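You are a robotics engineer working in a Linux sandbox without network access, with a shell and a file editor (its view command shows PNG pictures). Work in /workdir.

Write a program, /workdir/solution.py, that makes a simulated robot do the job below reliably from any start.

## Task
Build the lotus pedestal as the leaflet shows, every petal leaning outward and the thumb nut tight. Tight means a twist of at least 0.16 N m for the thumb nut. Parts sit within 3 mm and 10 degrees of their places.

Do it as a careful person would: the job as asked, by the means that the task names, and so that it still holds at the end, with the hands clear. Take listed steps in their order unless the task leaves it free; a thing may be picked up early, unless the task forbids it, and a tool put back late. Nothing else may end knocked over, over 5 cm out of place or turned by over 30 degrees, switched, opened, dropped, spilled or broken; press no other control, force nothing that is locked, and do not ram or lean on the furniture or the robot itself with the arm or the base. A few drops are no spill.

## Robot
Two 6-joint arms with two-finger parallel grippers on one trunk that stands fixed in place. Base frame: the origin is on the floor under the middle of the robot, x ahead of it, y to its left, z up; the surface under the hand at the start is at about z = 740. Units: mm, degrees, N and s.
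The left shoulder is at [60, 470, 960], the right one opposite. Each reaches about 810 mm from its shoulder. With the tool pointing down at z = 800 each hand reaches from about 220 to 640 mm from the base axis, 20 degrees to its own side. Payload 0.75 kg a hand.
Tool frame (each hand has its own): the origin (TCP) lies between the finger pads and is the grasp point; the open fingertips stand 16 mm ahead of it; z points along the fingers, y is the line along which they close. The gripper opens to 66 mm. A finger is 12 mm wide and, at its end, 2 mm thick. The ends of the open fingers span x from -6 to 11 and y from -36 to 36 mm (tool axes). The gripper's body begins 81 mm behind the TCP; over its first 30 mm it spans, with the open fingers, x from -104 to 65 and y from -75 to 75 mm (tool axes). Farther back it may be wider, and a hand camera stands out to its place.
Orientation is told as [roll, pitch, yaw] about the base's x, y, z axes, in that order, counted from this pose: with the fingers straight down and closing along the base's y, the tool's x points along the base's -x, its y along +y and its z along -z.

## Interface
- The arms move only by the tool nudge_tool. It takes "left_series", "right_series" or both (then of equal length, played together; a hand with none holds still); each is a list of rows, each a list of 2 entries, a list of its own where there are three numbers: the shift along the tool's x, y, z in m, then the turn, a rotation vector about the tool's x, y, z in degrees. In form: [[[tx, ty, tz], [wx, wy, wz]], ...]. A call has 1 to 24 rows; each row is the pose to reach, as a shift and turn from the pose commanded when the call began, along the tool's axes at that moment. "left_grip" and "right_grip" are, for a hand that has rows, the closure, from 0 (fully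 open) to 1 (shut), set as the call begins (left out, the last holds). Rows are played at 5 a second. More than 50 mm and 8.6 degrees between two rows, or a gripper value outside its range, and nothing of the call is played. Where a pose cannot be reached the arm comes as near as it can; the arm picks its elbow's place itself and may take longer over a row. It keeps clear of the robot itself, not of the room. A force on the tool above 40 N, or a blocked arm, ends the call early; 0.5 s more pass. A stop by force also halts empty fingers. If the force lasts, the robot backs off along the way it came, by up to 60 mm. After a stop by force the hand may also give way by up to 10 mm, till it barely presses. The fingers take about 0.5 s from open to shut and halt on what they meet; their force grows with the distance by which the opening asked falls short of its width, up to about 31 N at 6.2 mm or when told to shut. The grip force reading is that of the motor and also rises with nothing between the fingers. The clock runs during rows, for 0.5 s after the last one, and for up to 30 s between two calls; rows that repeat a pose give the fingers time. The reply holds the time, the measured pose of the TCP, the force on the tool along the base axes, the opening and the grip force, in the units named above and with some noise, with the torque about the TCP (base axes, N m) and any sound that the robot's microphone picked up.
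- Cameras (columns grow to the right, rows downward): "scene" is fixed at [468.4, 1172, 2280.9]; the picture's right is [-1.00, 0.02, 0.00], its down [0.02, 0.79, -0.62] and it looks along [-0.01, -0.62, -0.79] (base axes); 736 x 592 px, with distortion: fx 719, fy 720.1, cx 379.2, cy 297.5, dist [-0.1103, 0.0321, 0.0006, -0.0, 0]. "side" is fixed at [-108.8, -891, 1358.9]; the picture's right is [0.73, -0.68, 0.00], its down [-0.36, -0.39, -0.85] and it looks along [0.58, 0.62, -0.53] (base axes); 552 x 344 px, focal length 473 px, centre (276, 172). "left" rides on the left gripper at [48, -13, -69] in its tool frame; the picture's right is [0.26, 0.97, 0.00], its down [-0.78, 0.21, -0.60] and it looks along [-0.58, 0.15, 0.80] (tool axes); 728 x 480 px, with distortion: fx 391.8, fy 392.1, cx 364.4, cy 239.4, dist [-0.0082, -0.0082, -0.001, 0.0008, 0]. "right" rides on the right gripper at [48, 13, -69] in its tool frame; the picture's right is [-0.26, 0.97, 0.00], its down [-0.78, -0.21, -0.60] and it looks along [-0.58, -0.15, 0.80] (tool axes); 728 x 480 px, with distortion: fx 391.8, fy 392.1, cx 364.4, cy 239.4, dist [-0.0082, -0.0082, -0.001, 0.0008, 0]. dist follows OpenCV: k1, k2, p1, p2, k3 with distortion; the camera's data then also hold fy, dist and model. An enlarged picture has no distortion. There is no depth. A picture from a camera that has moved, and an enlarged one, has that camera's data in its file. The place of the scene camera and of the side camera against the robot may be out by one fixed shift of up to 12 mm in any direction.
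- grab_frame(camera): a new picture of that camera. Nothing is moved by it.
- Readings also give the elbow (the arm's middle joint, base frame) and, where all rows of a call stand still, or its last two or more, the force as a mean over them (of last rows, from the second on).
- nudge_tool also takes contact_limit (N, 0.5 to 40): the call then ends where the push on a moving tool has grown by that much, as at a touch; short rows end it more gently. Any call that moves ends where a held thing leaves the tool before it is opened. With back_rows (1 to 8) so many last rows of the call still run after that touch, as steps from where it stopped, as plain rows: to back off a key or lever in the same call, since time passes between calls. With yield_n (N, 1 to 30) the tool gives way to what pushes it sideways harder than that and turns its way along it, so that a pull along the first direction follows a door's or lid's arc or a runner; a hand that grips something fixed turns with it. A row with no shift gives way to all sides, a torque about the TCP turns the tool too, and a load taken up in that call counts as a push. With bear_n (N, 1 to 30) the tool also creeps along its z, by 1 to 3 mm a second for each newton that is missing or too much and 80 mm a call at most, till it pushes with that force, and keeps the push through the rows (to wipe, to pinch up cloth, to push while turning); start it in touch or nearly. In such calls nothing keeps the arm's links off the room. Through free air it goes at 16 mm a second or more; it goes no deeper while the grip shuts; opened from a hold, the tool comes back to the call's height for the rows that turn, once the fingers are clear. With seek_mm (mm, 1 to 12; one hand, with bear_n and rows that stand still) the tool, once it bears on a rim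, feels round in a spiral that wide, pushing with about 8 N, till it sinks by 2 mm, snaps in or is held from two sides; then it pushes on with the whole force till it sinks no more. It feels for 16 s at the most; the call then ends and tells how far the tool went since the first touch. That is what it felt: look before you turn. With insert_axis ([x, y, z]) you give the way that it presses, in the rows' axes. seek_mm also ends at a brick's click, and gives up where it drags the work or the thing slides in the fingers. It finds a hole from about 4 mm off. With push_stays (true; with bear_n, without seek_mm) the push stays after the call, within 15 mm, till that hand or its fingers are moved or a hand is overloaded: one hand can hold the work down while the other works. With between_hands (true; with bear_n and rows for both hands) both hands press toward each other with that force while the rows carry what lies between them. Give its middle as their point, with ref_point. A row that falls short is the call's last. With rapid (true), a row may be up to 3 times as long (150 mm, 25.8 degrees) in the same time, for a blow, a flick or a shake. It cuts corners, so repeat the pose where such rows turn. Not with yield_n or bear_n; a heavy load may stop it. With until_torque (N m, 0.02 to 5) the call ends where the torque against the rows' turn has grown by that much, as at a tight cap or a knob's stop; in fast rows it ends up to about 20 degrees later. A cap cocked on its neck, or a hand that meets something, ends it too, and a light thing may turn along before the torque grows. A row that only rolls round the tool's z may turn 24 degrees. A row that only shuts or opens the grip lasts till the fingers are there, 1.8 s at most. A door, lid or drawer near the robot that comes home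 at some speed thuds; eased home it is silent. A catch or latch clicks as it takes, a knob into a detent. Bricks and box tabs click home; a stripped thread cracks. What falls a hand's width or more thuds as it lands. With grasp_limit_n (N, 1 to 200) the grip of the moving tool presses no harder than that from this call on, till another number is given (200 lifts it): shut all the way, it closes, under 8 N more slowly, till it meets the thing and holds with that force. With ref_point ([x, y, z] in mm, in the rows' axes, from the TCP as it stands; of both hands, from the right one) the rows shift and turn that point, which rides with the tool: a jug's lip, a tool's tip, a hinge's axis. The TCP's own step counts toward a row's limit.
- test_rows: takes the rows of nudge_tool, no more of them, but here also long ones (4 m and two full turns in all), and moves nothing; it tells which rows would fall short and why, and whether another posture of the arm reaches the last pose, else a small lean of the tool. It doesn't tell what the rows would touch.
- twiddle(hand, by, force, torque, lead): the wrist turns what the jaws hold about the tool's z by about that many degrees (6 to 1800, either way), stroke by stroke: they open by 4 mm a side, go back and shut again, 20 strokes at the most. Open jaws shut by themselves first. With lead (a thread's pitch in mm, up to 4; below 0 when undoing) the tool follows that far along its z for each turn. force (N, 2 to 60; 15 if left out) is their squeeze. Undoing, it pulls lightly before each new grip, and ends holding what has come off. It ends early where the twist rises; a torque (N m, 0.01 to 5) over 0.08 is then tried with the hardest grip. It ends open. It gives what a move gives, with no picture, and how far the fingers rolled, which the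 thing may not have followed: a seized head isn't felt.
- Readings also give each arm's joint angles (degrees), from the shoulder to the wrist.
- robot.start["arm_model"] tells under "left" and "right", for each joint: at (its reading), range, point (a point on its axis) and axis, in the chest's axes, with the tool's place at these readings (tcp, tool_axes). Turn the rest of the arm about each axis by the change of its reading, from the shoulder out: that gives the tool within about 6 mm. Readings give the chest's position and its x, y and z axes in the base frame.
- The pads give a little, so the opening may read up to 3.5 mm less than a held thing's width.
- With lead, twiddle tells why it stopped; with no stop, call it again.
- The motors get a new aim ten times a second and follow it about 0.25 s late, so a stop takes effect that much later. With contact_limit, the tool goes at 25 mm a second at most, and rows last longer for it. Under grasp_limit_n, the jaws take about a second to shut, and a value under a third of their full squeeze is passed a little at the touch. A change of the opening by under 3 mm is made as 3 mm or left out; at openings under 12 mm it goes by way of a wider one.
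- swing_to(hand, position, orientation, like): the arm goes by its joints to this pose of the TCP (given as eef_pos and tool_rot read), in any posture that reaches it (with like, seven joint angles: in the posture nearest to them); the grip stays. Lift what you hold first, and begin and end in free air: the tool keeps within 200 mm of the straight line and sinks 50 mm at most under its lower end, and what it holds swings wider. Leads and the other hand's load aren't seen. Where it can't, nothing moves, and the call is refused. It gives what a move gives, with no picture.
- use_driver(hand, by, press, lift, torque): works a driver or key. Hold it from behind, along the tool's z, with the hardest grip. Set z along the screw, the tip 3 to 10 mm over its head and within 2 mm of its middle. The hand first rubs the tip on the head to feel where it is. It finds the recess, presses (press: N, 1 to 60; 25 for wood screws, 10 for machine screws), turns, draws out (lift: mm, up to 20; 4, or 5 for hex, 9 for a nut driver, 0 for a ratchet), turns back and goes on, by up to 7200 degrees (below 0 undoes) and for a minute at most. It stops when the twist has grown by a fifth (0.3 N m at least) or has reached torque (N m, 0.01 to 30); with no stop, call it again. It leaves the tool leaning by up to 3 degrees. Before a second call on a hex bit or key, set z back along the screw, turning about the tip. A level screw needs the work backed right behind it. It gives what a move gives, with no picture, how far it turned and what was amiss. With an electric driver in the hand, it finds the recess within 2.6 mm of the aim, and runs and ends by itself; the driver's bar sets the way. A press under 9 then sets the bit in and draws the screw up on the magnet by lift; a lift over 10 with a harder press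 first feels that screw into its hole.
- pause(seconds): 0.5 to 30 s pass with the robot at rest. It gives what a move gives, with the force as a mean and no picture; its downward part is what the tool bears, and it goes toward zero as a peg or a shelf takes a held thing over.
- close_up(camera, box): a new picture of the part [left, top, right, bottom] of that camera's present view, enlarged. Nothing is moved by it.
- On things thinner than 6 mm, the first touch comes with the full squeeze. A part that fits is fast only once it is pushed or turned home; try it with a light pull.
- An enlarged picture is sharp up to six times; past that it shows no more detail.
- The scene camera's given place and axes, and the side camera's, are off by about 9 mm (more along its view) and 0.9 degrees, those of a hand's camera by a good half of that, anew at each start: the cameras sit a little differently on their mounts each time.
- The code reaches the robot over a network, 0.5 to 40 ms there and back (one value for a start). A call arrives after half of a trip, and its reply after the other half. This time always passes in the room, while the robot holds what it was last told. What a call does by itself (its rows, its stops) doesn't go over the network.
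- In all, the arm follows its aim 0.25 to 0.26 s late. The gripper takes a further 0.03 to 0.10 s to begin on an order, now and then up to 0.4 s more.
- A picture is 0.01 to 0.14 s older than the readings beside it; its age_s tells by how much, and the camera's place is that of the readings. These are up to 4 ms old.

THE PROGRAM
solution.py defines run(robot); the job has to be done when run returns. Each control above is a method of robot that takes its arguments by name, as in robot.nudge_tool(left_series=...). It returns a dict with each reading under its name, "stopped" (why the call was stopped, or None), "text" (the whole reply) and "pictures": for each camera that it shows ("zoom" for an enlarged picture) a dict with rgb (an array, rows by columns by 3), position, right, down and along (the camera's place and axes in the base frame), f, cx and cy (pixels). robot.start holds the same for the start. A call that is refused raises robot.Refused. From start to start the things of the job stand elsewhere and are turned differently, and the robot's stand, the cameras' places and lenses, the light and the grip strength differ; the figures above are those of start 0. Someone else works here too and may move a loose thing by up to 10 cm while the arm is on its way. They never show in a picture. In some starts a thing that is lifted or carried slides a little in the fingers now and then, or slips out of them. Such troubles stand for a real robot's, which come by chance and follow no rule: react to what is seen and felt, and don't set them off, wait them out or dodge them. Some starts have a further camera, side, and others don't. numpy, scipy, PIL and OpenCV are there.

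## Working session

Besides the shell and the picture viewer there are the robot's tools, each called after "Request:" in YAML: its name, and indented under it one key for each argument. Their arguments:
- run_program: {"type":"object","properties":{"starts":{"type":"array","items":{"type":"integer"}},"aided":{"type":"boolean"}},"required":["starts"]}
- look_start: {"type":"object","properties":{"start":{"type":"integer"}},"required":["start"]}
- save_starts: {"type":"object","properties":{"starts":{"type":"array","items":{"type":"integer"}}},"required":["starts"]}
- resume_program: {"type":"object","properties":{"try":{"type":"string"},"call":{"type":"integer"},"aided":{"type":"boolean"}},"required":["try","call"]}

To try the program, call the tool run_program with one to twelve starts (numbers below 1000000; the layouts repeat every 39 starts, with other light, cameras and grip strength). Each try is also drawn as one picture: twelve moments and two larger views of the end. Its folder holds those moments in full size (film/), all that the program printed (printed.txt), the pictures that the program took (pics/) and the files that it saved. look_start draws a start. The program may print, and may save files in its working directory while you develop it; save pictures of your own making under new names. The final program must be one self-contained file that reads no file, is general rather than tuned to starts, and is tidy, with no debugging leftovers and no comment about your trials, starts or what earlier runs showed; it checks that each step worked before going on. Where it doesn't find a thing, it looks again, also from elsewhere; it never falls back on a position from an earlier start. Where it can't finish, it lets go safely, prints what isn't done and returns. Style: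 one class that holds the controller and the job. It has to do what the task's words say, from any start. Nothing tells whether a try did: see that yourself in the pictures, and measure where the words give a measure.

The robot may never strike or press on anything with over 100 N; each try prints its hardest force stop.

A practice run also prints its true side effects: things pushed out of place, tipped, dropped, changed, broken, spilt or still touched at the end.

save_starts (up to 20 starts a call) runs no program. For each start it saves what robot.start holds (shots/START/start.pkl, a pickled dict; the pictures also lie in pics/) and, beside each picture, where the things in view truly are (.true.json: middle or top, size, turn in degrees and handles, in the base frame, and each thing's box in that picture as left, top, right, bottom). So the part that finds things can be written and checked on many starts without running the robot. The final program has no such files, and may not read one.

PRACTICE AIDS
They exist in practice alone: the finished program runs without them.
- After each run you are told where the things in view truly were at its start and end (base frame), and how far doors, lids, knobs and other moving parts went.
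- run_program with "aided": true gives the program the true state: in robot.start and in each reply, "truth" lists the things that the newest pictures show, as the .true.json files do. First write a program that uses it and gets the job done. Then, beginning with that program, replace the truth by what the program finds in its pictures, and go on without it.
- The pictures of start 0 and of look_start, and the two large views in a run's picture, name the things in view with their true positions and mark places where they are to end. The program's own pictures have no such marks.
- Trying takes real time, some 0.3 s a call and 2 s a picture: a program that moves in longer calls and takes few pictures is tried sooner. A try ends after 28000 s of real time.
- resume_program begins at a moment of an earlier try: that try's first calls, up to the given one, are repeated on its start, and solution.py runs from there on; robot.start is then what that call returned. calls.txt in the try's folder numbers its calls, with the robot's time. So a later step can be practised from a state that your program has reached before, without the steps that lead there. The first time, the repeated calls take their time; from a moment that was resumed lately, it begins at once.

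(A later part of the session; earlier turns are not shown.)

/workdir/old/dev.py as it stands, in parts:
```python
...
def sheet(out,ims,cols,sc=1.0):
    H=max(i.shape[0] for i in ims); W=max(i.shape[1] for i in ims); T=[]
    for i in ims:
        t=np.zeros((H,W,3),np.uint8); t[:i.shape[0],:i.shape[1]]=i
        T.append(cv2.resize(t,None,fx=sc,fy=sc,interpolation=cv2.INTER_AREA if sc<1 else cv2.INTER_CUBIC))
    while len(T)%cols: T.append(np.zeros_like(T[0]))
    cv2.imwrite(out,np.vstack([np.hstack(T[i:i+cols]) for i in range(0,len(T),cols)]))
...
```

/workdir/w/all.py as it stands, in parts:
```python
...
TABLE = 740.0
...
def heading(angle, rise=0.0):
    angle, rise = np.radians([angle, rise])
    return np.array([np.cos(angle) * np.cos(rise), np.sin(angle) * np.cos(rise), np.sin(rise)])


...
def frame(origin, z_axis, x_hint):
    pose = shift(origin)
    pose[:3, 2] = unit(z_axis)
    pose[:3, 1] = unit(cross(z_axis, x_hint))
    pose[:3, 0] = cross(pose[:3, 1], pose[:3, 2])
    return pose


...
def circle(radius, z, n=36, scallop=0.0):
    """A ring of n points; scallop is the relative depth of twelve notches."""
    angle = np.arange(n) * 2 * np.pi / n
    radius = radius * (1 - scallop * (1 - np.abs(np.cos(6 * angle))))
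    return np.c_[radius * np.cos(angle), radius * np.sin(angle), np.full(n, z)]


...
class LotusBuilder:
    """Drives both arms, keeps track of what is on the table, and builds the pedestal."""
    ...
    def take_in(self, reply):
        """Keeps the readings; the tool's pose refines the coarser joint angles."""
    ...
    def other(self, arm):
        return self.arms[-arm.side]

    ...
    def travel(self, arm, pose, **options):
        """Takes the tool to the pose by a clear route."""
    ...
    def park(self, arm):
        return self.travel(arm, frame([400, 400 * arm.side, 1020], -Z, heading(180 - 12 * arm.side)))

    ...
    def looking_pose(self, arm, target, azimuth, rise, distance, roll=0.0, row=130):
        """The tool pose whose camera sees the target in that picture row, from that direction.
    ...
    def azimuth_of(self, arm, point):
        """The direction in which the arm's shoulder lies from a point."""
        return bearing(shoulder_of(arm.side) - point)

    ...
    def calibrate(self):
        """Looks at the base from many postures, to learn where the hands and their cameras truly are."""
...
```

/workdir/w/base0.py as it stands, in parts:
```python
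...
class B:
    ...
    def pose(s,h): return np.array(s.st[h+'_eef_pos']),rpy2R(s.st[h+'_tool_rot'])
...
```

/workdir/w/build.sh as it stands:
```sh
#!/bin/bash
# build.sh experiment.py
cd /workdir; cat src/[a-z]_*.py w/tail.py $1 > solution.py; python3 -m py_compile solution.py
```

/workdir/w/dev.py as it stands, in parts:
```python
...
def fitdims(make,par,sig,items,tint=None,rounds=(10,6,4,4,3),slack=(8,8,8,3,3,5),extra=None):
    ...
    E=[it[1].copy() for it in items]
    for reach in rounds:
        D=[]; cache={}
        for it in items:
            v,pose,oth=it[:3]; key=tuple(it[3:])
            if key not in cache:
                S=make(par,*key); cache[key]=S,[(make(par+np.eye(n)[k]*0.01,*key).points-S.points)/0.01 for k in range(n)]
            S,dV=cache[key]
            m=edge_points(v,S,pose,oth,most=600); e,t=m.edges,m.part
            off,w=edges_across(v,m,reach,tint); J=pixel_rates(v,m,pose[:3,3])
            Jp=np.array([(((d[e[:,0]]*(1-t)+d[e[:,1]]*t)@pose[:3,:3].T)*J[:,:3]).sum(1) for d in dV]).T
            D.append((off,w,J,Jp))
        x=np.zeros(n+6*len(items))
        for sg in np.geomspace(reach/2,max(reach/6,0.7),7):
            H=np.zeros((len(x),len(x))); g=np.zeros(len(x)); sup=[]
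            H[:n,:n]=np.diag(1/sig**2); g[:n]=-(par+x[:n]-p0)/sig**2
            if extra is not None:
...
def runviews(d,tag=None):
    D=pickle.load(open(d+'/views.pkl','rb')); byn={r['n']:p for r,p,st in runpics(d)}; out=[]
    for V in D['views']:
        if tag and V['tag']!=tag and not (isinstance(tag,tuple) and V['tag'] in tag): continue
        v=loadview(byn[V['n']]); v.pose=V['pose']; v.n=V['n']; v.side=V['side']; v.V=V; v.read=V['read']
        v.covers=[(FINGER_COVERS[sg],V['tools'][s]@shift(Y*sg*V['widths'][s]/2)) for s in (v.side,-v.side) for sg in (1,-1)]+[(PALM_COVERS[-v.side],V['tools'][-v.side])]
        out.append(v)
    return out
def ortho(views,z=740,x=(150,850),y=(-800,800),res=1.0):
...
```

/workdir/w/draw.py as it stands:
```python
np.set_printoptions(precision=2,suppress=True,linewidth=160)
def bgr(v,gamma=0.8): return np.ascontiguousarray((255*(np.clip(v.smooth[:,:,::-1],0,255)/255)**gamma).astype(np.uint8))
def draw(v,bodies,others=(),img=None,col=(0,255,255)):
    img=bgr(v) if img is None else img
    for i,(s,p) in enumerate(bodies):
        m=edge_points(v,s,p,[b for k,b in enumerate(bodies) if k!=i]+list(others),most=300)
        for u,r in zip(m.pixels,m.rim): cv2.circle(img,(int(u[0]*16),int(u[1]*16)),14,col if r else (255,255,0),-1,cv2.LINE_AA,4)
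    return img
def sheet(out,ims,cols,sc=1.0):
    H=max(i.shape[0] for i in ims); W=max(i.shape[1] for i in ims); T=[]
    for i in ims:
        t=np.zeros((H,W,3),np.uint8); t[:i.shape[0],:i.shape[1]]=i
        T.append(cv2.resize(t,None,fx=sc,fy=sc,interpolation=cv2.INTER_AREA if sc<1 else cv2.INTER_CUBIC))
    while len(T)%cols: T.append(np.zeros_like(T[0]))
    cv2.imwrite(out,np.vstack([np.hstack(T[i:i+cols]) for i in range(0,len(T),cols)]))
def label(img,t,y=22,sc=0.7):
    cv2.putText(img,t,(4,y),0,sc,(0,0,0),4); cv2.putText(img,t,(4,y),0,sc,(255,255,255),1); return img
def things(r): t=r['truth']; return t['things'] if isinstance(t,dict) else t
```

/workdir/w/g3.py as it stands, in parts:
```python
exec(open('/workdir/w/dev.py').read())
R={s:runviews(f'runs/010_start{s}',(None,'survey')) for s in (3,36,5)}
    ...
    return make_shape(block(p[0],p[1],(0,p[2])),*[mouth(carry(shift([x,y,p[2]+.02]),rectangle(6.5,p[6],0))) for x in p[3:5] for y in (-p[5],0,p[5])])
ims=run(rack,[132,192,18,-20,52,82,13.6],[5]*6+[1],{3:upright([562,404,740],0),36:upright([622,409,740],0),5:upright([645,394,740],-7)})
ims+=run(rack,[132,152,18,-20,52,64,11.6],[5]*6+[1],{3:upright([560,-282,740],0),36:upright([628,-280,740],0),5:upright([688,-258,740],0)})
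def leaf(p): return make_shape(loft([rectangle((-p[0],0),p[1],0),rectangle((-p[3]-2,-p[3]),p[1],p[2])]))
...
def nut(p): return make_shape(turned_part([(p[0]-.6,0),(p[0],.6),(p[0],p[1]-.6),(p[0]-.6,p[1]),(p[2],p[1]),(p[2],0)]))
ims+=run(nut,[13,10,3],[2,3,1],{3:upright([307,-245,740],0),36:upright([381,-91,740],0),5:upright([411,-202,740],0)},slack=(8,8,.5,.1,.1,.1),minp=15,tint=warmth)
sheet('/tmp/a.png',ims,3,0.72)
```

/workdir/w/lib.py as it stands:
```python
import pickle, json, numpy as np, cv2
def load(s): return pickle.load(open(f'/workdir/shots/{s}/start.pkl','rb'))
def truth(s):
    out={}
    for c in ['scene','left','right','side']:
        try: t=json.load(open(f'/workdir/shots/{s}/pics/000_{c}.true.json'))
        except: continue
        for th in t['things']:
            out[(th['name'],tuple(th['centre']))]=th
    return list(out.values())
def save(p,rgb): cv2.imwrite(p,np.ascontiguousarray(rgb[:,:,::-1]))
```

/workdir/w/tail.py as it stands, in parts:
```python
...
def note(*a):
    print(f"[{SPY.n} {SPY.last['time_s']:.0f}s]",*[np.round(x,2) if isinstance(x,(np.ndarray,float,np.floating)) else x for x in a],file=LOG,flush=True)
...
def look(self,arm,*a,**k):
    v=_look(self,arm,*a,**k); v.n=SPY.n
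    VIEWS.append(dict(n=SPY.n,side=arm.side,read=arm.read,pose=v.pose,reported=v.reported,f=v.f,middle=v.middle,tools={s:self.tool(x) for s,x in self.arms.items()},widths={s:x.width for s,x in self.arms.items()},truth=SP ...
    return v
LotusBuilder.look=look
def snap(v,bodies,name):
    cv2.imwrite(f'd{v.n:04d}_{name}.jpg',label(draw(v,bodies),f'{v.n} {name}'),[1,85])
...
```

View /tmp/a.png

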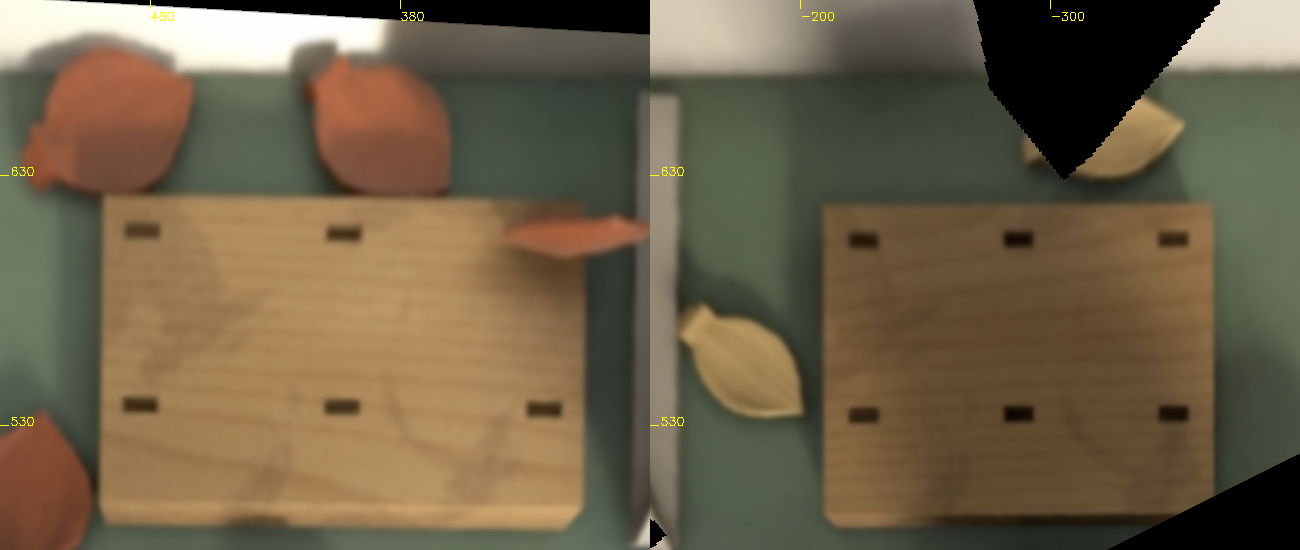

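```bash
cd /workdir; sed -i 's/\[132,192,18,-20,52,82,13.6\],\[5\]\*6+\[1\]/[124,194,18,-22,48,81,13.6],[1]*6+[.5]/; s/\[132,152,18,-20,52,64,11.6\],\[5\]\*6+\[1\]/[124,156,18,-22,48,62,11.6],[1]*6+[.5]/; s/print(par,sd,sup,sep=.\\n.)/print(par,sd,np.median(sup))/' w/g3.py
sed -i "s/            m=edge_points(v,S,pose,oth,most=600); e,t=m.edges,m.part/            m=edge_points(v,S,pose,oth,most=600); e,t=m.edges,m.part\n            if len(t)<3: D.append((np.zeros((1,4)),np.zeros((1,4)),np.zeros((1,6)),np.zeros((1,n)))); continue/" w/dev.py
sed -i "s/minp=15,tint=warmth/minp=25,tint=warmth,rounds=(8,6,4,4,3)/; s/sheet('\/tmp\/a.png',ims,3,0.72)/sheet('\/tmp\/a.png',[ims[k] for k in (1,4,6,7,8,9)],3,0.6)/" w/g3.py; python3 w/g3.py
```

```text
[123.86 194.08  17.61 -22.28  47.75  81.    14.03] [0.22 0.29 0.13 0.13 0.17 0.18 0.21] 0.7792051104793374
[124.42 156.36  17.43 -22.25  47.88  62.1   12.  ] [0.22 0.22 0.11 0.13 0.17 0.15 0.18] 0.8383427024332359
[191.44 423.11 240.23  50.96] [0.69 0.42 0.23 0.85] 0.8857103277539449
[13.32 11.58  2.75] [0.11 0.46 0.15] 0.9078317469280601
```

View /tmp/a.png

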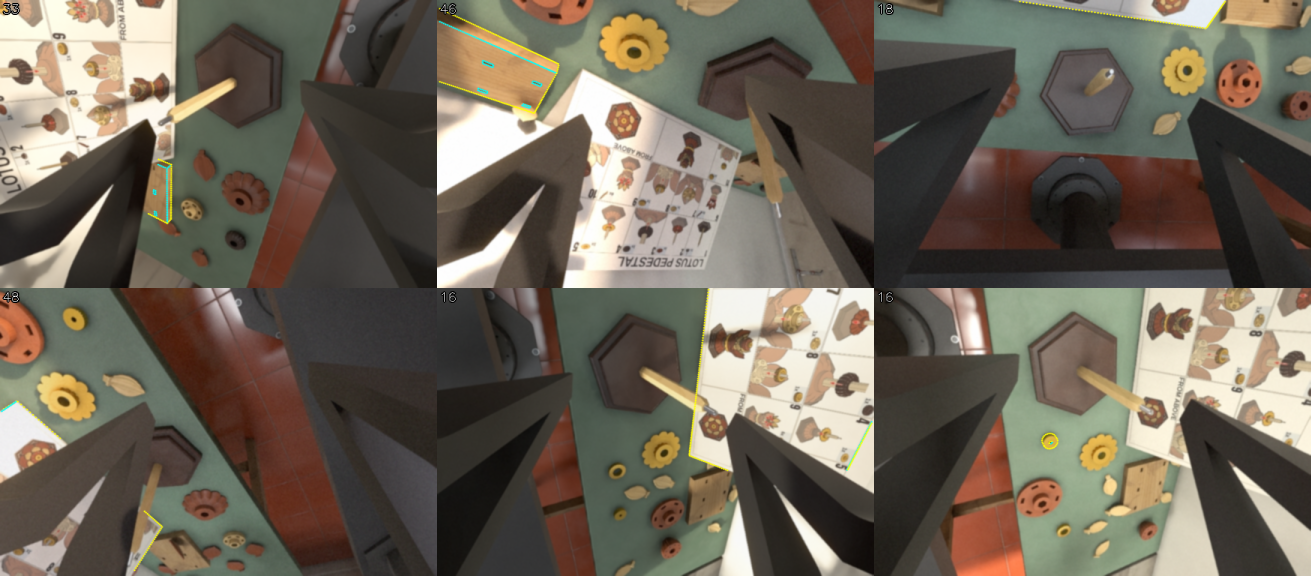

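```bash
cd /workdir; python3 - <<'E'
s=open('w/tail.py').read()
s=s.replace("def snap(","""_play=LotusBuilder.play
def play(self,aims,**k):
    r=_play(self,aims,**k); SPY.log[-1]['aim']={s:a.aim.copy() for s,a in self.arms.items()}; SPY.log[-1]['read']={s:a.read.copy() for s,a in self.arms.items()}; SPY.log[-1]['tag']=getattr(self,'tag',None)
    return r
LotusBuilder.play=play
def snap(""")
open('w/tail.py','w').write(s)
E
cat > w/x2.py <<'E'
def experiment(b):
    sizes=b.calibrate(); L,R=b.arms[1],b.arms[-1]
    for a in (R,L):
        b.park(b.other(a))
        for tgt,rise,d in (([400,130],75,360),([620,270],65,400),([380,400],85,360),([680,420],65,400),([470,580],80,360),([680,600],65,400)):
            t=np.array([tgt[0],tgt[1]*a.side,TABLE]); b.tag='survey'
            ok=any(b.travel(a,b.looking_pose(a,t,b.azimuth_of(a,t),rise-k,d+2*k,r,150)) for k in (0,8,16) for r in (180,150,-150,0))
            note('survey',tgt,ok)
            if ok: b.look(a)
    b.park(L)
    if b.base.pose[0,3]<420:
      for a in (L,R):
        P=frame([400,100*a.side,950],heading(-50*a.side,-60),-Z); b.travel(a,P)
        b.tag='steps'
        for sgn,n,k in ((1,14,1),(-1,22,1),(1,16,2)):
            for i in range(n): b.play({a.side:[a.aim+sgn*k*np.array([.04,.1,.06,.06,.06,.06])]})
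            b.take_in(b.robot.pause(seconds=2)); b.play({a.side:[a.aim]})
        b.tag=None; b.park(a)
E
w/build.sh w/x2.py
```

```text
(no output)
```

Request:
run_program:
  starts: [0,1,2,4,6,7,8,9]
  aided: true

```text
start 0: the program ran to its end; ended at 105 s after 62 calls; force stops 0; side effects: none; picture: runs/011_start0/film.png
truly, at the start (base frame, mm): pedestal base middle [421.0, -49.0, 844.0], turned 85.0 degrees; petal skirt middle [459.0, 117.0, 755.0], turned -80.0 degrees; ribbed bead middle [318.0, 150.0, 751.0], turned -112.0 degrees; flower plate middle [428.0, -215.0, 748.0], turned -106.0 degrees; wide petal ring middle [460.0, -337.0, 754.0], turned 94.0 degrees; narrow petal ring middle [389.0, 254.0, 753.0], turned 179.0 degrees; stamen collar middle [325.0, -241.0, 746.0], turned -163.0 degrees; seed pod middle [642.0, -602.0, 757.0], turned -84.0 degrees; large petal middle [717.0, 190.0, 746.0], turned -80.0 degrees; large petal middle [727.0, 291.0, 773.0], turned 22.0 degrees; large petal middle [385.0, 415.0, 746.0], turned 79.0 degrees; large petal middle [492.0, 269.0, 746.0], turned -12.0 degrees; large petal middle [720.0, 379.0, 746.0], turned -79.0 degrees; large petal middle [507.0, 475.0, 746.0], turned 54.0 degrees; small petal middle [597.0, -334.0, 777.0], turned -172.0 degrees; small petal middle [461.0, -551.0, 746.0], turned -101.0 degrees
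truly, at the end (base frame, mm): pedestal base middle [421.0, -49.0, 844.0], turned 85.0 degrees; petal skirt middle [459.0, 117.0, 755.0], turned -80.0 degrees; ribbed bead middle [318.0, 150.0, 751.0], turned -112.0 degrees; flower plate middle [428.0, -215.0, 748.0], turned -106.0 degrees; wide petal ring middle [460.0, -337.0, 754.0], turned 94.0 degrees; narrow petal ring middle [389.0, 254.0, 753.0], turned 179.0 degrees; stamen collar middle [325.0, -241.0, 746.0], turned -163.0 degrees; seed pod middle [642.0, -602.0, 757.0], turned -84.0 degrees; large petal middle [717.0, 190.0, 746.0], turned -80.0 degrees; large petal middle [727.0, 291.0, 773.0], turned 22.0 degrees; large petal middle [385.0, 415.0, 746.0], turned 79.0 degrees; large petal middle [492.0, 269.0, 746.0], turned -12.0 degrees; large petal middle [720.0, 379.0, 746.0], turned -79.0 degrees; large petal middle [507.0, 475.0, 746.0], turned 54.0 degrees; small petal middle [597.0, -334.0, 777.0], turned -172.0 degrees; small petal middle [461.0, -551.0, 746.0], turned -101.0 degrees
calls 62 sim 104.5 real 164 cpu 4

start 1: the program ran to its end; ended at 214 s after 182 calls; force stops 0; side effects: none; picture: runs/011_start1/film.png
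truly, at the start (base frame, mm): pedestal base middle [390.0, 21.0, 844.0], turned -82.0 degrees; petal skirt middle [469.0, 263.0, 755.0], turned 95.0 degrees; ribbed bead middle [345.0, 282.0, 751.0], turned -124.0 degrees; flower plate middle [471.0, -141.0, 748.0], turned -89.0 degrees; wide petal ring middle [452.0, -293.0, 754.0], turned -88.0 degrees; narrow petal ring middle [361.0, 182.0, 753.0], turned 175.0 degrees; stamen collar middle [399.0, -430.0, 746.0], turned -173.0 degrees; seed pod middle [541.0, -507.0, 757.0], turned 174.0 degrees; large petal middle [721.0, 389.0, 746.0], turned -83.0 degrees; large petal middle [566.0, 538.0, 746.0], turned 13.0 degrees; large petal middle [385.0, 414.0, 746.0], turned 27.0 degrees; large petal middle [466.0, 401.0, 746.0], turned -94.0 degrees; large petal middle [707.0, 307.0, 746.0], turned 80.0 degrees; large petal middle [377.0, 509.0, 746.0], turned -97.0 degrees; small petal middle [528.0, -264.0, 746.0], turned 105.0 degrees; small petal middle [368.0, -209.0, 746.0], turned -104.0 degrees
truly, at the end (base frame, mm): pedestal base middle [390.0, 21.0, 844.0], turned -82.0 degrees; petal skirt middle [469.0, 263.0, 755.0], turned 95.0 degrees; ribbed bead middle [345.0, 282.0, 751.0], turned -124.0 degrees; flower plate middle [471.0, -141.0, 748.0], turned -89.0 degrees; wide petal ring middle [452.0, -293.0, 754.0], turned -88.0 degrees; narrow petal ring middle [361.0, 182.0, 753.0], turned 175.0 degrees; stamen collar middle [399.0, -430.0, 746.0], turned -173.0 degrees; seed pod middle [541.0, -507.0, 757.0], turned 174.0 degrees; large petal middle [721.0, 389.0, 746.0], turned -83.0 degrees; large petal middle [566.0, 538.0, 746.0], turned 13.0 degrees; large petal middle [385.0, 414.0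, 746.0], turned 27.0 degrees; large petal middle [466.0, 401.0, 746.0], turned -94.0 degrees; large petal middle [707.0, 307.0, 746.0], turned 80.0 degrees; large petal middle [377.0, 509.0, 746.0], turned -97.0 degrees; small petal middle [528.0, -264.0, 746.0], turned 105.0 degrees; small petal middle [368.0, -209.0, 746.0], turned -104.0 degrees
calls 182 sim 214.0 real 261 cpu 5

start 2: the program ran to its end; ended at 209 s after 182 calls; force stops 0; side effects: none; picture: runs/011_start2/film.png
truly, at the start (base frame, mm): pedestal base middle [400.0, -90.0, 844.0], turned -60.0 degrees; petal skirt middle [400.0, 85.0, 755.0], turned -90.0 degrees; ribbed bead middle [404.0, 204.0, 751.0], turned 157.0 degrees; flower plate middle [400.0, -267.0, 748.0], turned -82.0 degrees; wide petal ring middle [415.0, -382.0, 754.0], turned -92.0 degrees; narrow petal ring middle [290.0, 133.0, 753.0], turned -77.0 degrees; stamen collar middle [300.0, -360.0, 746.0], turned -40.0 degrees; seed pod middle [587.0, -589.0, 757.0], turned 107.0 degrees; large petal middle [530.0, 429.0, 746.0], turned 0.0 degrees; large petal middle [662.0, 222.0, 746.0], turned -101.0 degrees; large petal middle [524.0, 174.0, 781.0], turned 180.0 degrees; large petal middle [461.0, 323.0, 746.0], turned 8.0 degrees; large petal middle [664.0, 305.0, 746.0], turned -144.0 degrees; large petal middle [350.0, 380.0, 746.0], turned -124.0 degrees; small petal middle [310.0, -516.0, 746.0], turned 18.0 degrees; small petal middle [444.0, -535.0, 746.0], turned 24.0 degrees
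truly, at the end (base frame, mm): pedestal base middle [400.0, -90.0, 844.0], turned -60.0 degrees; petal skirt middle [400.0, 85.0, 755.0], turned -90.0 degrees; ribbed bead middle [404.0, 204.0, 751.0], turned 157.0 degrees; flower plate middle [400.0, -267.0, 748.0], turned -82.0 degrees; wide petal ring middle [415.0, -382.0, 754.0], turned -92.0 degrees; narrow petal ring middle [290.0, 133.0, 753.0], turned -77.0 degrees; stamen collar middle [300.0, -360.0, 746.0], turned -40.0 degrees; seed pod middle [587.0, -589.0, 757.0], turned 107.0 degrees; large petal middle [530.0, 429.0, 746.0], turned 0.0 degrees; large petal middle [662.0, 222.0, 746.0], turned -101.0 degrees; large petal middle [524.0, 174.0, 781.0], turned 180.0 degrees; large petal middle [461.0, 323.0, 746.0], turned 8.0 degrees; large petal middle [664.0, 305.0, 746.0], turned -144.0 degrees; large petal middle [350.0, 380.0, 746.0], turned -124.0 degrees; small petal middle [310.0, -516.0, 746.0], turned 18.0 degrees; small petal middle [444.0, -535.0, 746.0], turned 24.0 degrees
calls 182 sim 209.0 real 261 cpu 5

start 4: the program ran to its end; ended at 113 s after 64 calls; force stops 0; side effects: none; picture: runs/011_start4/film.png
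truly, at the start (base frame, mm): pedestal base middle [450.0, 10.0, 844.0], turned -60.0 degrees; petal skirt middle [413.0, 210.0, 755.0], turned -124.0 degrees; ribbed bead middle [373.0, 356.0, 751.0], turned -19.0 degrees; flower plate middle [471.0, -170.0, 748.0], turned -93.0 degrees; wide petal ring middle [468.0, -303.0, 754.0], turned -74.0 degrees; narrow petal ring middle [425.0, 523.0, 753.0], turned -67.0 degrees; stamen collar middle [367.0, -148.0, 746.0], turned -98.0 degrees; seed pod middle [438.0, -423.0, 757.0], turned 137.0 degrees; large petal middle [499.0, 398.0, 746.0], turned 27.0 degrees; large petal middle [542.0, 534.0, 746.0], turned 180.0 degrees; large petal middle [574.0, 274.0, 781.0], turned 180.0 degrees; large petal middle [634.0, 522.0, 746.0], turned 165.0 degrees; large petal middle [711.0, 415.0, 746.0], turned -100.0 degrees; large petal middle [711.0, 288.0, 746.0], turned 44.0 degrees; small petal middle [350.0, -279.0, 746.0], turned -8.0 degrees; small petal middle [700.0, -306.0, 746.0], turned -105.0 degrees
truly, at the end (base frame, mm): pedestal base middle [450.0, 10.0, 844.0], turned -60.0 degrees; petal skirt middle [413.0, 210.0, 755.0], turned -124.0 degrees; ribbed bead middle [373.0, 356.0, 751.0], turned -19.0 degrees; flower plate middle [471.0, -170.0, 748.0], turned -93.0 degrees; wide petal ring middle [468.0, -303.0, 754.0], turned -74.0 degrees; narrow petal ring middle [425.0, 523.0, 753.0], turned -67.0 degrees; stamen collar middle [367.0, -148.0, 746.0], turned -98.0 degrees; seed pod middle [438.0, -423.0, 757.0], turned 137.0 degrees; large petal middle [499.0, 398.0, 746.0], turned 27.0 degrees; large petal middle [542.0, 534.0, 746.0], turned 180.0 degrees; large petal middle [574.0, 274.0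, 781.0], turned 180.0 degrees; large petal middle [634.0, 522.0, 746.0], turned 165.0 degrees; large petal middle [711.0, 415.0, 746.0], turned -100.0 degrees; large petal middle [711.0, 288.0, 746.0], turned 44.0 degrees; small petal middle [350.0, -279.0, 746.0], turned -8.0 degrees; small petal middle [700.0, -306.0, 746.0], turned -105.0 degrees
calls 64 sim 112.8 real 164 cpu 5

start 6: the program ran to its end; ended at 104 s after 62 calls; force stops 0; side effects: none; picture: runs/011_start6/film.png
truly, at the start (base frame, mm): pedestal base middle [451.0, 45.0, 844.0], turned -92.0 degrees; petal skirt middle [441.0, 200.0, 755.0], turned 88.0 degrees; ribbed bead middle [769.0, 426.0, 751.0], turned 175.0 degrees; flower plate middle [507.0, -151.0, 748.0], turned -88.0 degrees; wide petal ring middle [499.0, -306.0, 754.0], turned 164.0 degrees; narrow petal ring middle [412.0, 363.0, 753.0], turned 153.0 degrees; stamen collar middle [394.0, -389.0, 746.0], turned 36.0 degrees; seed pod middle [402.0, -190.0, 757.0], turned -94.0 degrees; large petal middle [641.0, 496.0, 746.0], turned -22.0 degrees; large petal middle [530.0, 348.0, 746.0], turned 0.0 degrees; large petal middle [607.0, 236.0, 754.0], turned -53.0 degrees; large petal middle [666.0, 575.0, 746.0], turned -3.0 degrees; large petal middle [532.0, 460.0, 746.0], turned -35.0 degrees; large petal middle [757.0, 309.0, 746.0], turned 90.0 degrees; small petal middle [764.0, -295.0, 746.0], turned -52.0 degrees; small petal middle [760.0, -384.0, 746.0], turned -138.0 degrees
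truly, at the end (base frame, mm): pedestal base middle [451.0, 45.0, 844.0], turned -92.0 degrees; petal skirt middle [441.0, 200.0, 755.0], turned 88.0 degrees; ribbed bead middle [769.0, 426.0, 751.0], turned 175.0 degrees; flower plate middle [507.0, -151.0, 748.0], turned -88.0 degrees; wide petal ring middle [499.0, -306.0, 754.0], turned 164.0 degrees; narrow petal ring middle [412.0, 363.0, 753.0], turned 153.0 degrees; stamen collar middle [394.0, -389.0, 746.0], turned 36.0 degrees; seed pod middle [402.0, -190.0, 757.0], turned -94.0 degrees; large petal middle [641.0, 496.0, 746.0], turned -22.0 degrees; large petal middle [530.0, 348.0, 746.0], turned 0.0 degrees; large petal middle [607.0, 236.0, 754.0], turned -53.0 degrees; large petal middle [666.0, 575.0, 746.0], turned -3.0 degrees; large petal middle [532.0, 460.0, 746.0], turned -35.0 degrees; large petal middle [757.0, 309.0, 746.0], turned 90.0 degrees; small petal middle [764.0, -295.0, 746.0], turned -52.0 degrees; small petal middle [760.0, -384.0, 746.0], turned -138.0 degrees
calls 62 sim 104.4 real 160 cpu 5

start 7: the program ran to its end; ended at 206 s after 180 calls; force stops 0; side effects: none; picture: runs/011_start7/film.png
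truly, at the start (base frame, mm): pedestal base middle [363.0, -12.0, 844.0], turned -92.0 degrees; petal skirt middle [392.0, 178.0, 755.0], turned -92.0 degrees; ribbed bead middle [437.0, 284.0, 751.0], turned -178.0 degrees; flower plate middle [401.0, -168.0, 748.0], turned -110.0 degrees; wide petal ring middle [429.0, -320.0, 754.0], turned -87.0 degrees; narrow petal ring middle [406.0, 514.0, 753.0], turned 60.0 degrees; stamen collar middle [317.0, -302.0, 746.0], turned -109.0 degrees; seed pod middle [415.0, -492.0, 757.0], turned -94.0 degrees; large petal middle [655.0, 320.0, 746.0], turned 150.0 degrees; large petal middle [304.0, 222.0, 746.0], turned 0.0 degrees; large petal middle [514.0, 268.0, 781.0], turned -177.0 degrees; large petal middle [337.0, 358.0, 746.0], turned -91.0 degrees; large petal middle [552.0, 532.0, 746.0], turned 170.0 degrees; large petal middle [672.0, 450.0, 746.0], turned 82.0 degrees; small petal middle [417.0, -396.0, 746.0], turned 131.0 degrees; small petal middle [651.0, -361.0, 746.0], turned 73.0 degrees
truly, at the end (base frame, mm): pedestal base middle [363.0, -12.0, 844.0], turned -92.0 degrees; petal skirt middle [392.0, 178.0, 755.0], turned -92.0 degrees; ribbed bead middle [437.0, 284.0, 751.0], turned -178.0 degrees; flower plate middle [401.0, -168.0, 748.0], turned -110.0 degrees; wide petal ring middle [429.0, -320.0, 754.0], turned -87.0 degrees; narrow petal ring middle [406.0, 514.0, 753.0], turned 60.0 degrees; stamen collar middle [317.0, -302.0, 746.0], turned -109.0 degrees; seed pod middle [415.0, -492.0, 757.0], turned -94.0 degrees; large petal middle [655.0, 320.0, 746.0], turned 150.0 degrees; large petal middle [304.0, 222.0, 746.0], turned 0.0 degrees; large petal middle [514.0, 268.0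, 781.0], turned -177.0 degrees; large petal middle [337.0, 358.0, 746.0], turned -91.0 degrees; large petal middle [552.0, 532.0, 746.0], turned 170.0 degrees; large petal middle [672.0, 450.0, 746.0], turned 82.0 degrees; small petal middle [417.0, -396.0, 746.0], turned 131.0 degrees; small petal middle [651.0, -361.0, 746.0], turned 73.0 degrees
calls 180 sim 205.8 real 255 cpu 4

start 8: the program ran to its end; ended at 105 s after 62 calls; force stops 0; side effects: none; picture: runs/011_start8/film.png
truly, at the start (base frame, mm): pedestal base middle [450.0, 60.0, 844.0], turned -60.0 degrees; petal skirt middle [476.0, 237.0, 755.0], turned -89.0 degrees; ribbed bead middle [369.0, 360.0, 751.0], turned 80.0 degrees; flower plate middle [460.0, -110.0, 748.0], turned -90.0 degrees; wide petal ring middle [460.0, -240.0, 754.0], turned -90.0 degrees; narrow petal ring middle [456.0, 541.0, 753.0], turned -31.0 degrees; stamen collar middle [576.0, -423.0, 746.0], turned 170.0 degrees; seed pod middle [468.0, -357.0, 757.0], turned 169.0 degrees; large petal middle [430.0, 447.0, 746.0], turned 6.0 degrees; large petal middle [447.0, 333.0, 746.0], turned -112.0 degrees; large petal middle [574.0, 324.0, 781.0], turned 180.0 degrees; large petal middle [606.0, 624.0, 746.0], turned -165.0 degrees; large petal middle [731.0, 327.0, 774.0], turned -26.0 degrees; large petal middle [539.0, 525.0, 746.0], turned -161.0 degrees; small petal middle [370.0, -140.0, 746.0], turned 44.0 degrees; small petal middle [541.0, -335.0, 763.0], turned 105.0 degrees
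truly, at the end (base frame, mm): pedestal base middle [450.0, 60.0, 844.0], turned -60.0 degrees; petal skirt middle [476.0, 237.0, 755.0], turned -89.0 degrees; flower plate middle [460.0, -110.0, 748.0], turned -90.0 degrees; wide petal ring middle [460.0, -240.0, 754.0], turned -90.0 degrees; narrow petal ring middle [456.0, 541.0, 753.0], turned -31.0 degrees; stamen collar middle [576.0, -423.0, 746.0], turned 170.0 degrees; seed pod middle [468.0, -357.0, 757.0], turned 169.0 degrees; large petal middle [430.0, 447.0, 746.0], turned 6.0 degrees; large petal middle [574.0, 324.0, 781.0], turned 180.0 degrees; large petal middle [606.0, 624.0, 746.0], turned -165.0 degrees; large petal middle [731.0, 327.0, 774.0], turned -26.0 degrees; large petal middle [539.0, 525.0, 746.0], turned -161.0 degrees; small petal middle [370.0, -140.0, 746.0], turned 44.0 degrees; small petal middle [541.0, -335.0, 763.0], turned 105.0 degrees; small petal middle [374.0, -239.0, 746.0], turned 18.0 degrees; small petal middle [691.0, -205.0, 746.0], turned -166.0 degrees
calls 62 sim 104.7 real 163 cpu 4

start 9: the program ran to its end; ended at 221 s after 184 calls; force stops 0; side effects: none; picture: runs/011_start9/film.png
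truly, at the start (base frame, mm): pedestal base middle [403.0, -37.0, 844.0], turned 75.0 degrees; petal skirt middle [450.0, 135.0, 755.0], turned -90.0 degrees; ribbed bead middle [386.0, 251.0, 751.0], turned 80.0 degrees; flower plate middle [442.0, -202.0, 748.0], turned -82.0 degrees; wide petal ring middle [447.0, -338.0, 754.0], turned -98.0 degrees; narrow petal ring middle [486.0, 467.0, 753.0], turned -70.0 degrees; stamen collar middle [424.0, -562.0, 746.0], turned 100.0 degrees; seed pod middle [486.0, -452.0, 757.0], turned 128.0 degrees; large petal middle [574.0, 518.0, 746.0], turned 127.0 degrees; large petal middle [488.0, 259.0, 746.0], turned 36.0 degrees; large petal middle [574.0, 224.0, 781.0], turned 180.0 degrees; large petal middle [710.0, 323.0, 746.0], turned -103.0 degrees; large petal middle [495.0, 373.0, 746.0], turned 109.0 degrees; large petal middle [644.0, 224.0, 781.0], turned 180.0 degrees; small petal middle [590.0, -538.0, 746.0], turned 7.0 degrees; small petal middle [374.0, -501.0, 746.0], turned -180.0 degrees
truly, at the end (base frame, mm): pedestal base middle [403.0, -37.0, 844.0], turned 75.0 degrees; petal skirt middle [450.0, 135.0, 755.0], turned -90.0 degrees; ribbed bead middle [386.0, 251.0, 751.0], turned 80.0 degrees; flower plate middle [442.0, -202.0, 748.0], turned -82.0 degrees; wide petal ring middle [447.0, -338.0, 754.0], turned -98.0 degrees; narrow petal ring middle [486.0, 467.0, 753.0], turned -70.0 degrees; stamen collar middle [424.0, -562.0, 746.0], turned 100.0 degrees; seed pod middle [486.0, -452.0, 757.0], turned 128.0 degrees; large petal middle [574.0, 518.0, 746.0], turned 127.0 degrees; large petal middle [488.0, 259.0, 746.0], turned 36.0 degrees; large petal middle [574.0, 224.0, 781.0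], turned 180.0 degrees; large petal middle [710.0, 323.0, 746.0], turned -103.0 degrees; large petal middle [495.0, 373.0, 746.0], turned 109.0 degrees; large petal middle [644.0, 224.0, 781.0], turned 180.0 degrees; small petal middle [590.0, -538.0, 746.0], turned 7.0 degrees; small petal middle [374.0, -501.0, 746.0], turned -180.0 degrees
calls 184 sim 220.6 real 259 cpu 5
```

```bash
cd /workdir; cat > w/t.py <<'E'
exec(open('/workdir/w/dev.py').read())
ims=[]
for s in (1,7):
  L=pickle.load(open(f'runs/011_start{s}/log.pkl','rb')); S=[e for e in L if e.get('tag')=='steps']; n=len(S)//2
  for side,seg in ((1,S[:n]),(-1,S[n:])):
    A=np.array([e['aim'][side] for e in seg]); Q=np.array([e['read'][side] for e in seg])
    for j in range(6):
        im=np.full((220,260,3),255,np.uint8); a=A[:,j]-A[0,j]; q=Q[:,j]-A[0,j]; lo=min(a.min(),q.min()); hi=max(a.max(),q.max()); f=lambda k,y:(int(8+k*4.4),int(205-(y-lo)/(hi-lo)*190))
        for k in range(len(a)): cv2.circle(im,f(k,a[k]),1,(0,0,255),-1); cv2.circle(im,f(k,q[k]),2,(0,0,0),-1)
        cv2.putText(im,f'{s} {side} j{j} range {hi-lo:.2f}',(4,12),0,.45,(200,0,0)); ims.append(im)
sheet('/tmp/a.png',ims,6)
print(L[-20]['text'][:600])
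E
python3 w/t.py
```

```text
time_s: 188.2
left_eef_pos: [409.4, 401.5, 1021.7]
left_tool_rot: [5.4, -3.0, -15.3]
left_ft_force: [1.4, -0.7, 0.1]
left_mean force: [1.28, -0.55, -0.28]
left_moment: [0.02, 0.01, 0.0]
left_width: 66.0
left_grip_force: 0.0
left_joint angles: [14.1, -2.3, 0.0, 100.3, -5.4, 78.9, -0.2]
left_elbow: [105.9, 457.9, 1262.1]
right_eef_pos: [404.6, -102.7, 944.6]
right_tool_rot: [3.8, -29.8, 45.4]
right_ft_force: [1.0, 2.5, -2.0]
right_mean force: [2.42, 1.94, -1.86]
right_moment: [-0.06, 0.07, 0.0]
right_width: 66.0
right_grip_force: 0.0
right_joint angles: [45.3, 13.8, 0.0, 99.7, 6.4, 36.9, -5.2]
r
```

View /tmp/a.png

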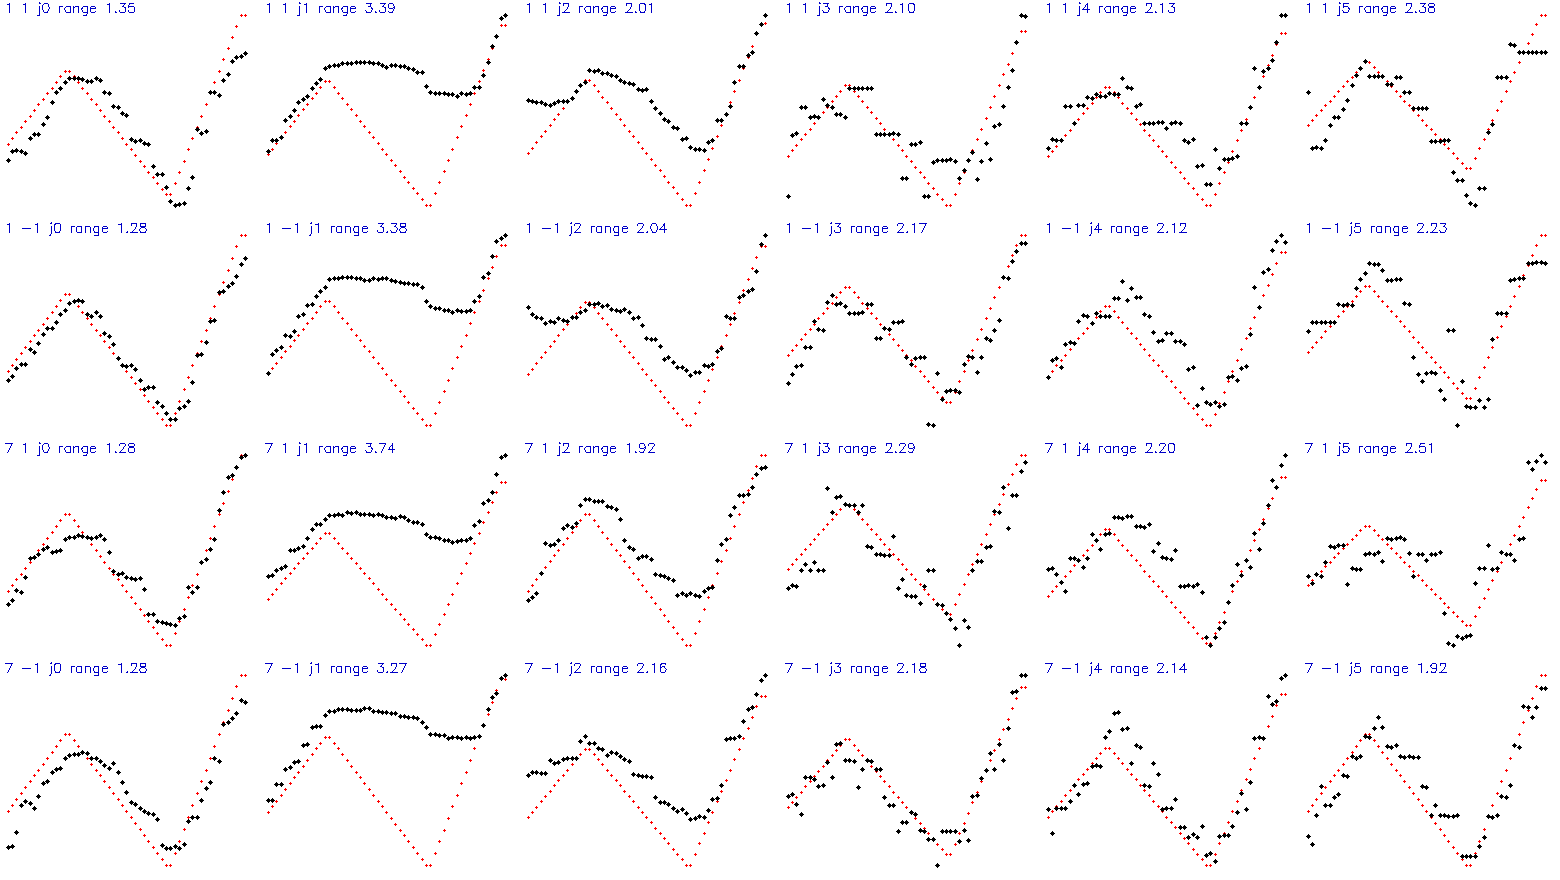

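```bash
cd /workdir; grep -c False runs/011_start*/log.txt; cat > w/t.py <<'E'
exec(open('/workdir/w/dev.py').read())
sheet('/tmp/a.png',[ortho(runviews(f'runs/011_start{s}','survey'),x=(200,850),res=2) for s in (0,1,2,4,6,7,8,9)],2,1)
import collections
exec(open('/workdir/w/lib.py').read())
H=collections.Counter()
for s in range(39):
    for t in truth(s):
        if 'petal' in t['name'] and 'ring' not in t['name'] and 'skirt' not in t['name']: H[(t['name'][:5],int(round(t['centre'][2]/3)*3),int(round(t.get('tilt',t.get('tilt_deg',-1))/5)*5))]+=1
print(sorted(H.items())); print(truth(0)[-1])
E
python3 w/t.py
```

```text
runs/011_start0/log.txt:0
runs/011_start1/log.txt:0
runs/011_start2/log.txt:0
runs/011_start4/log.txt:0
runs/011_start6/log.txt:0
runs/011_start7/log.txt:0
runs/011_start8/log.txt:0
runs/011_start9/log.txt:0
[(('large', 747, 55), 180), (('large', 750, 55), 1), (('large', 753, 45), 2), (('large', 753, 75), 1), (('large', 756, 40), 2), (('large', 759, 35), 5), (('large', 759, 40), 2), (('large', 762, 30), 1), (('large', 765, 55), 10), (('large', 774, 0), 1), (('large', 774, 5), 2), (('large', 780, 5), 27), (('small', 747, 55), 1), (('small', 747, 60), 65), (('small', 753, 50), 1), (('small', 756, 40), 2), (('small', 759, 35), 1), (('small', 762, 60), 3), (('small', 777, 5), 5)]
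{'name': 'small petal', 'centre': [461.0, -551.0, 746.0], 'size': [34.0, 36.0, 60.0], 'yaw': -101.0, 'tilt': 60, 'foot_top_z': [716.0, 775.0], 'box': [363, 264, 390, 287]}
```

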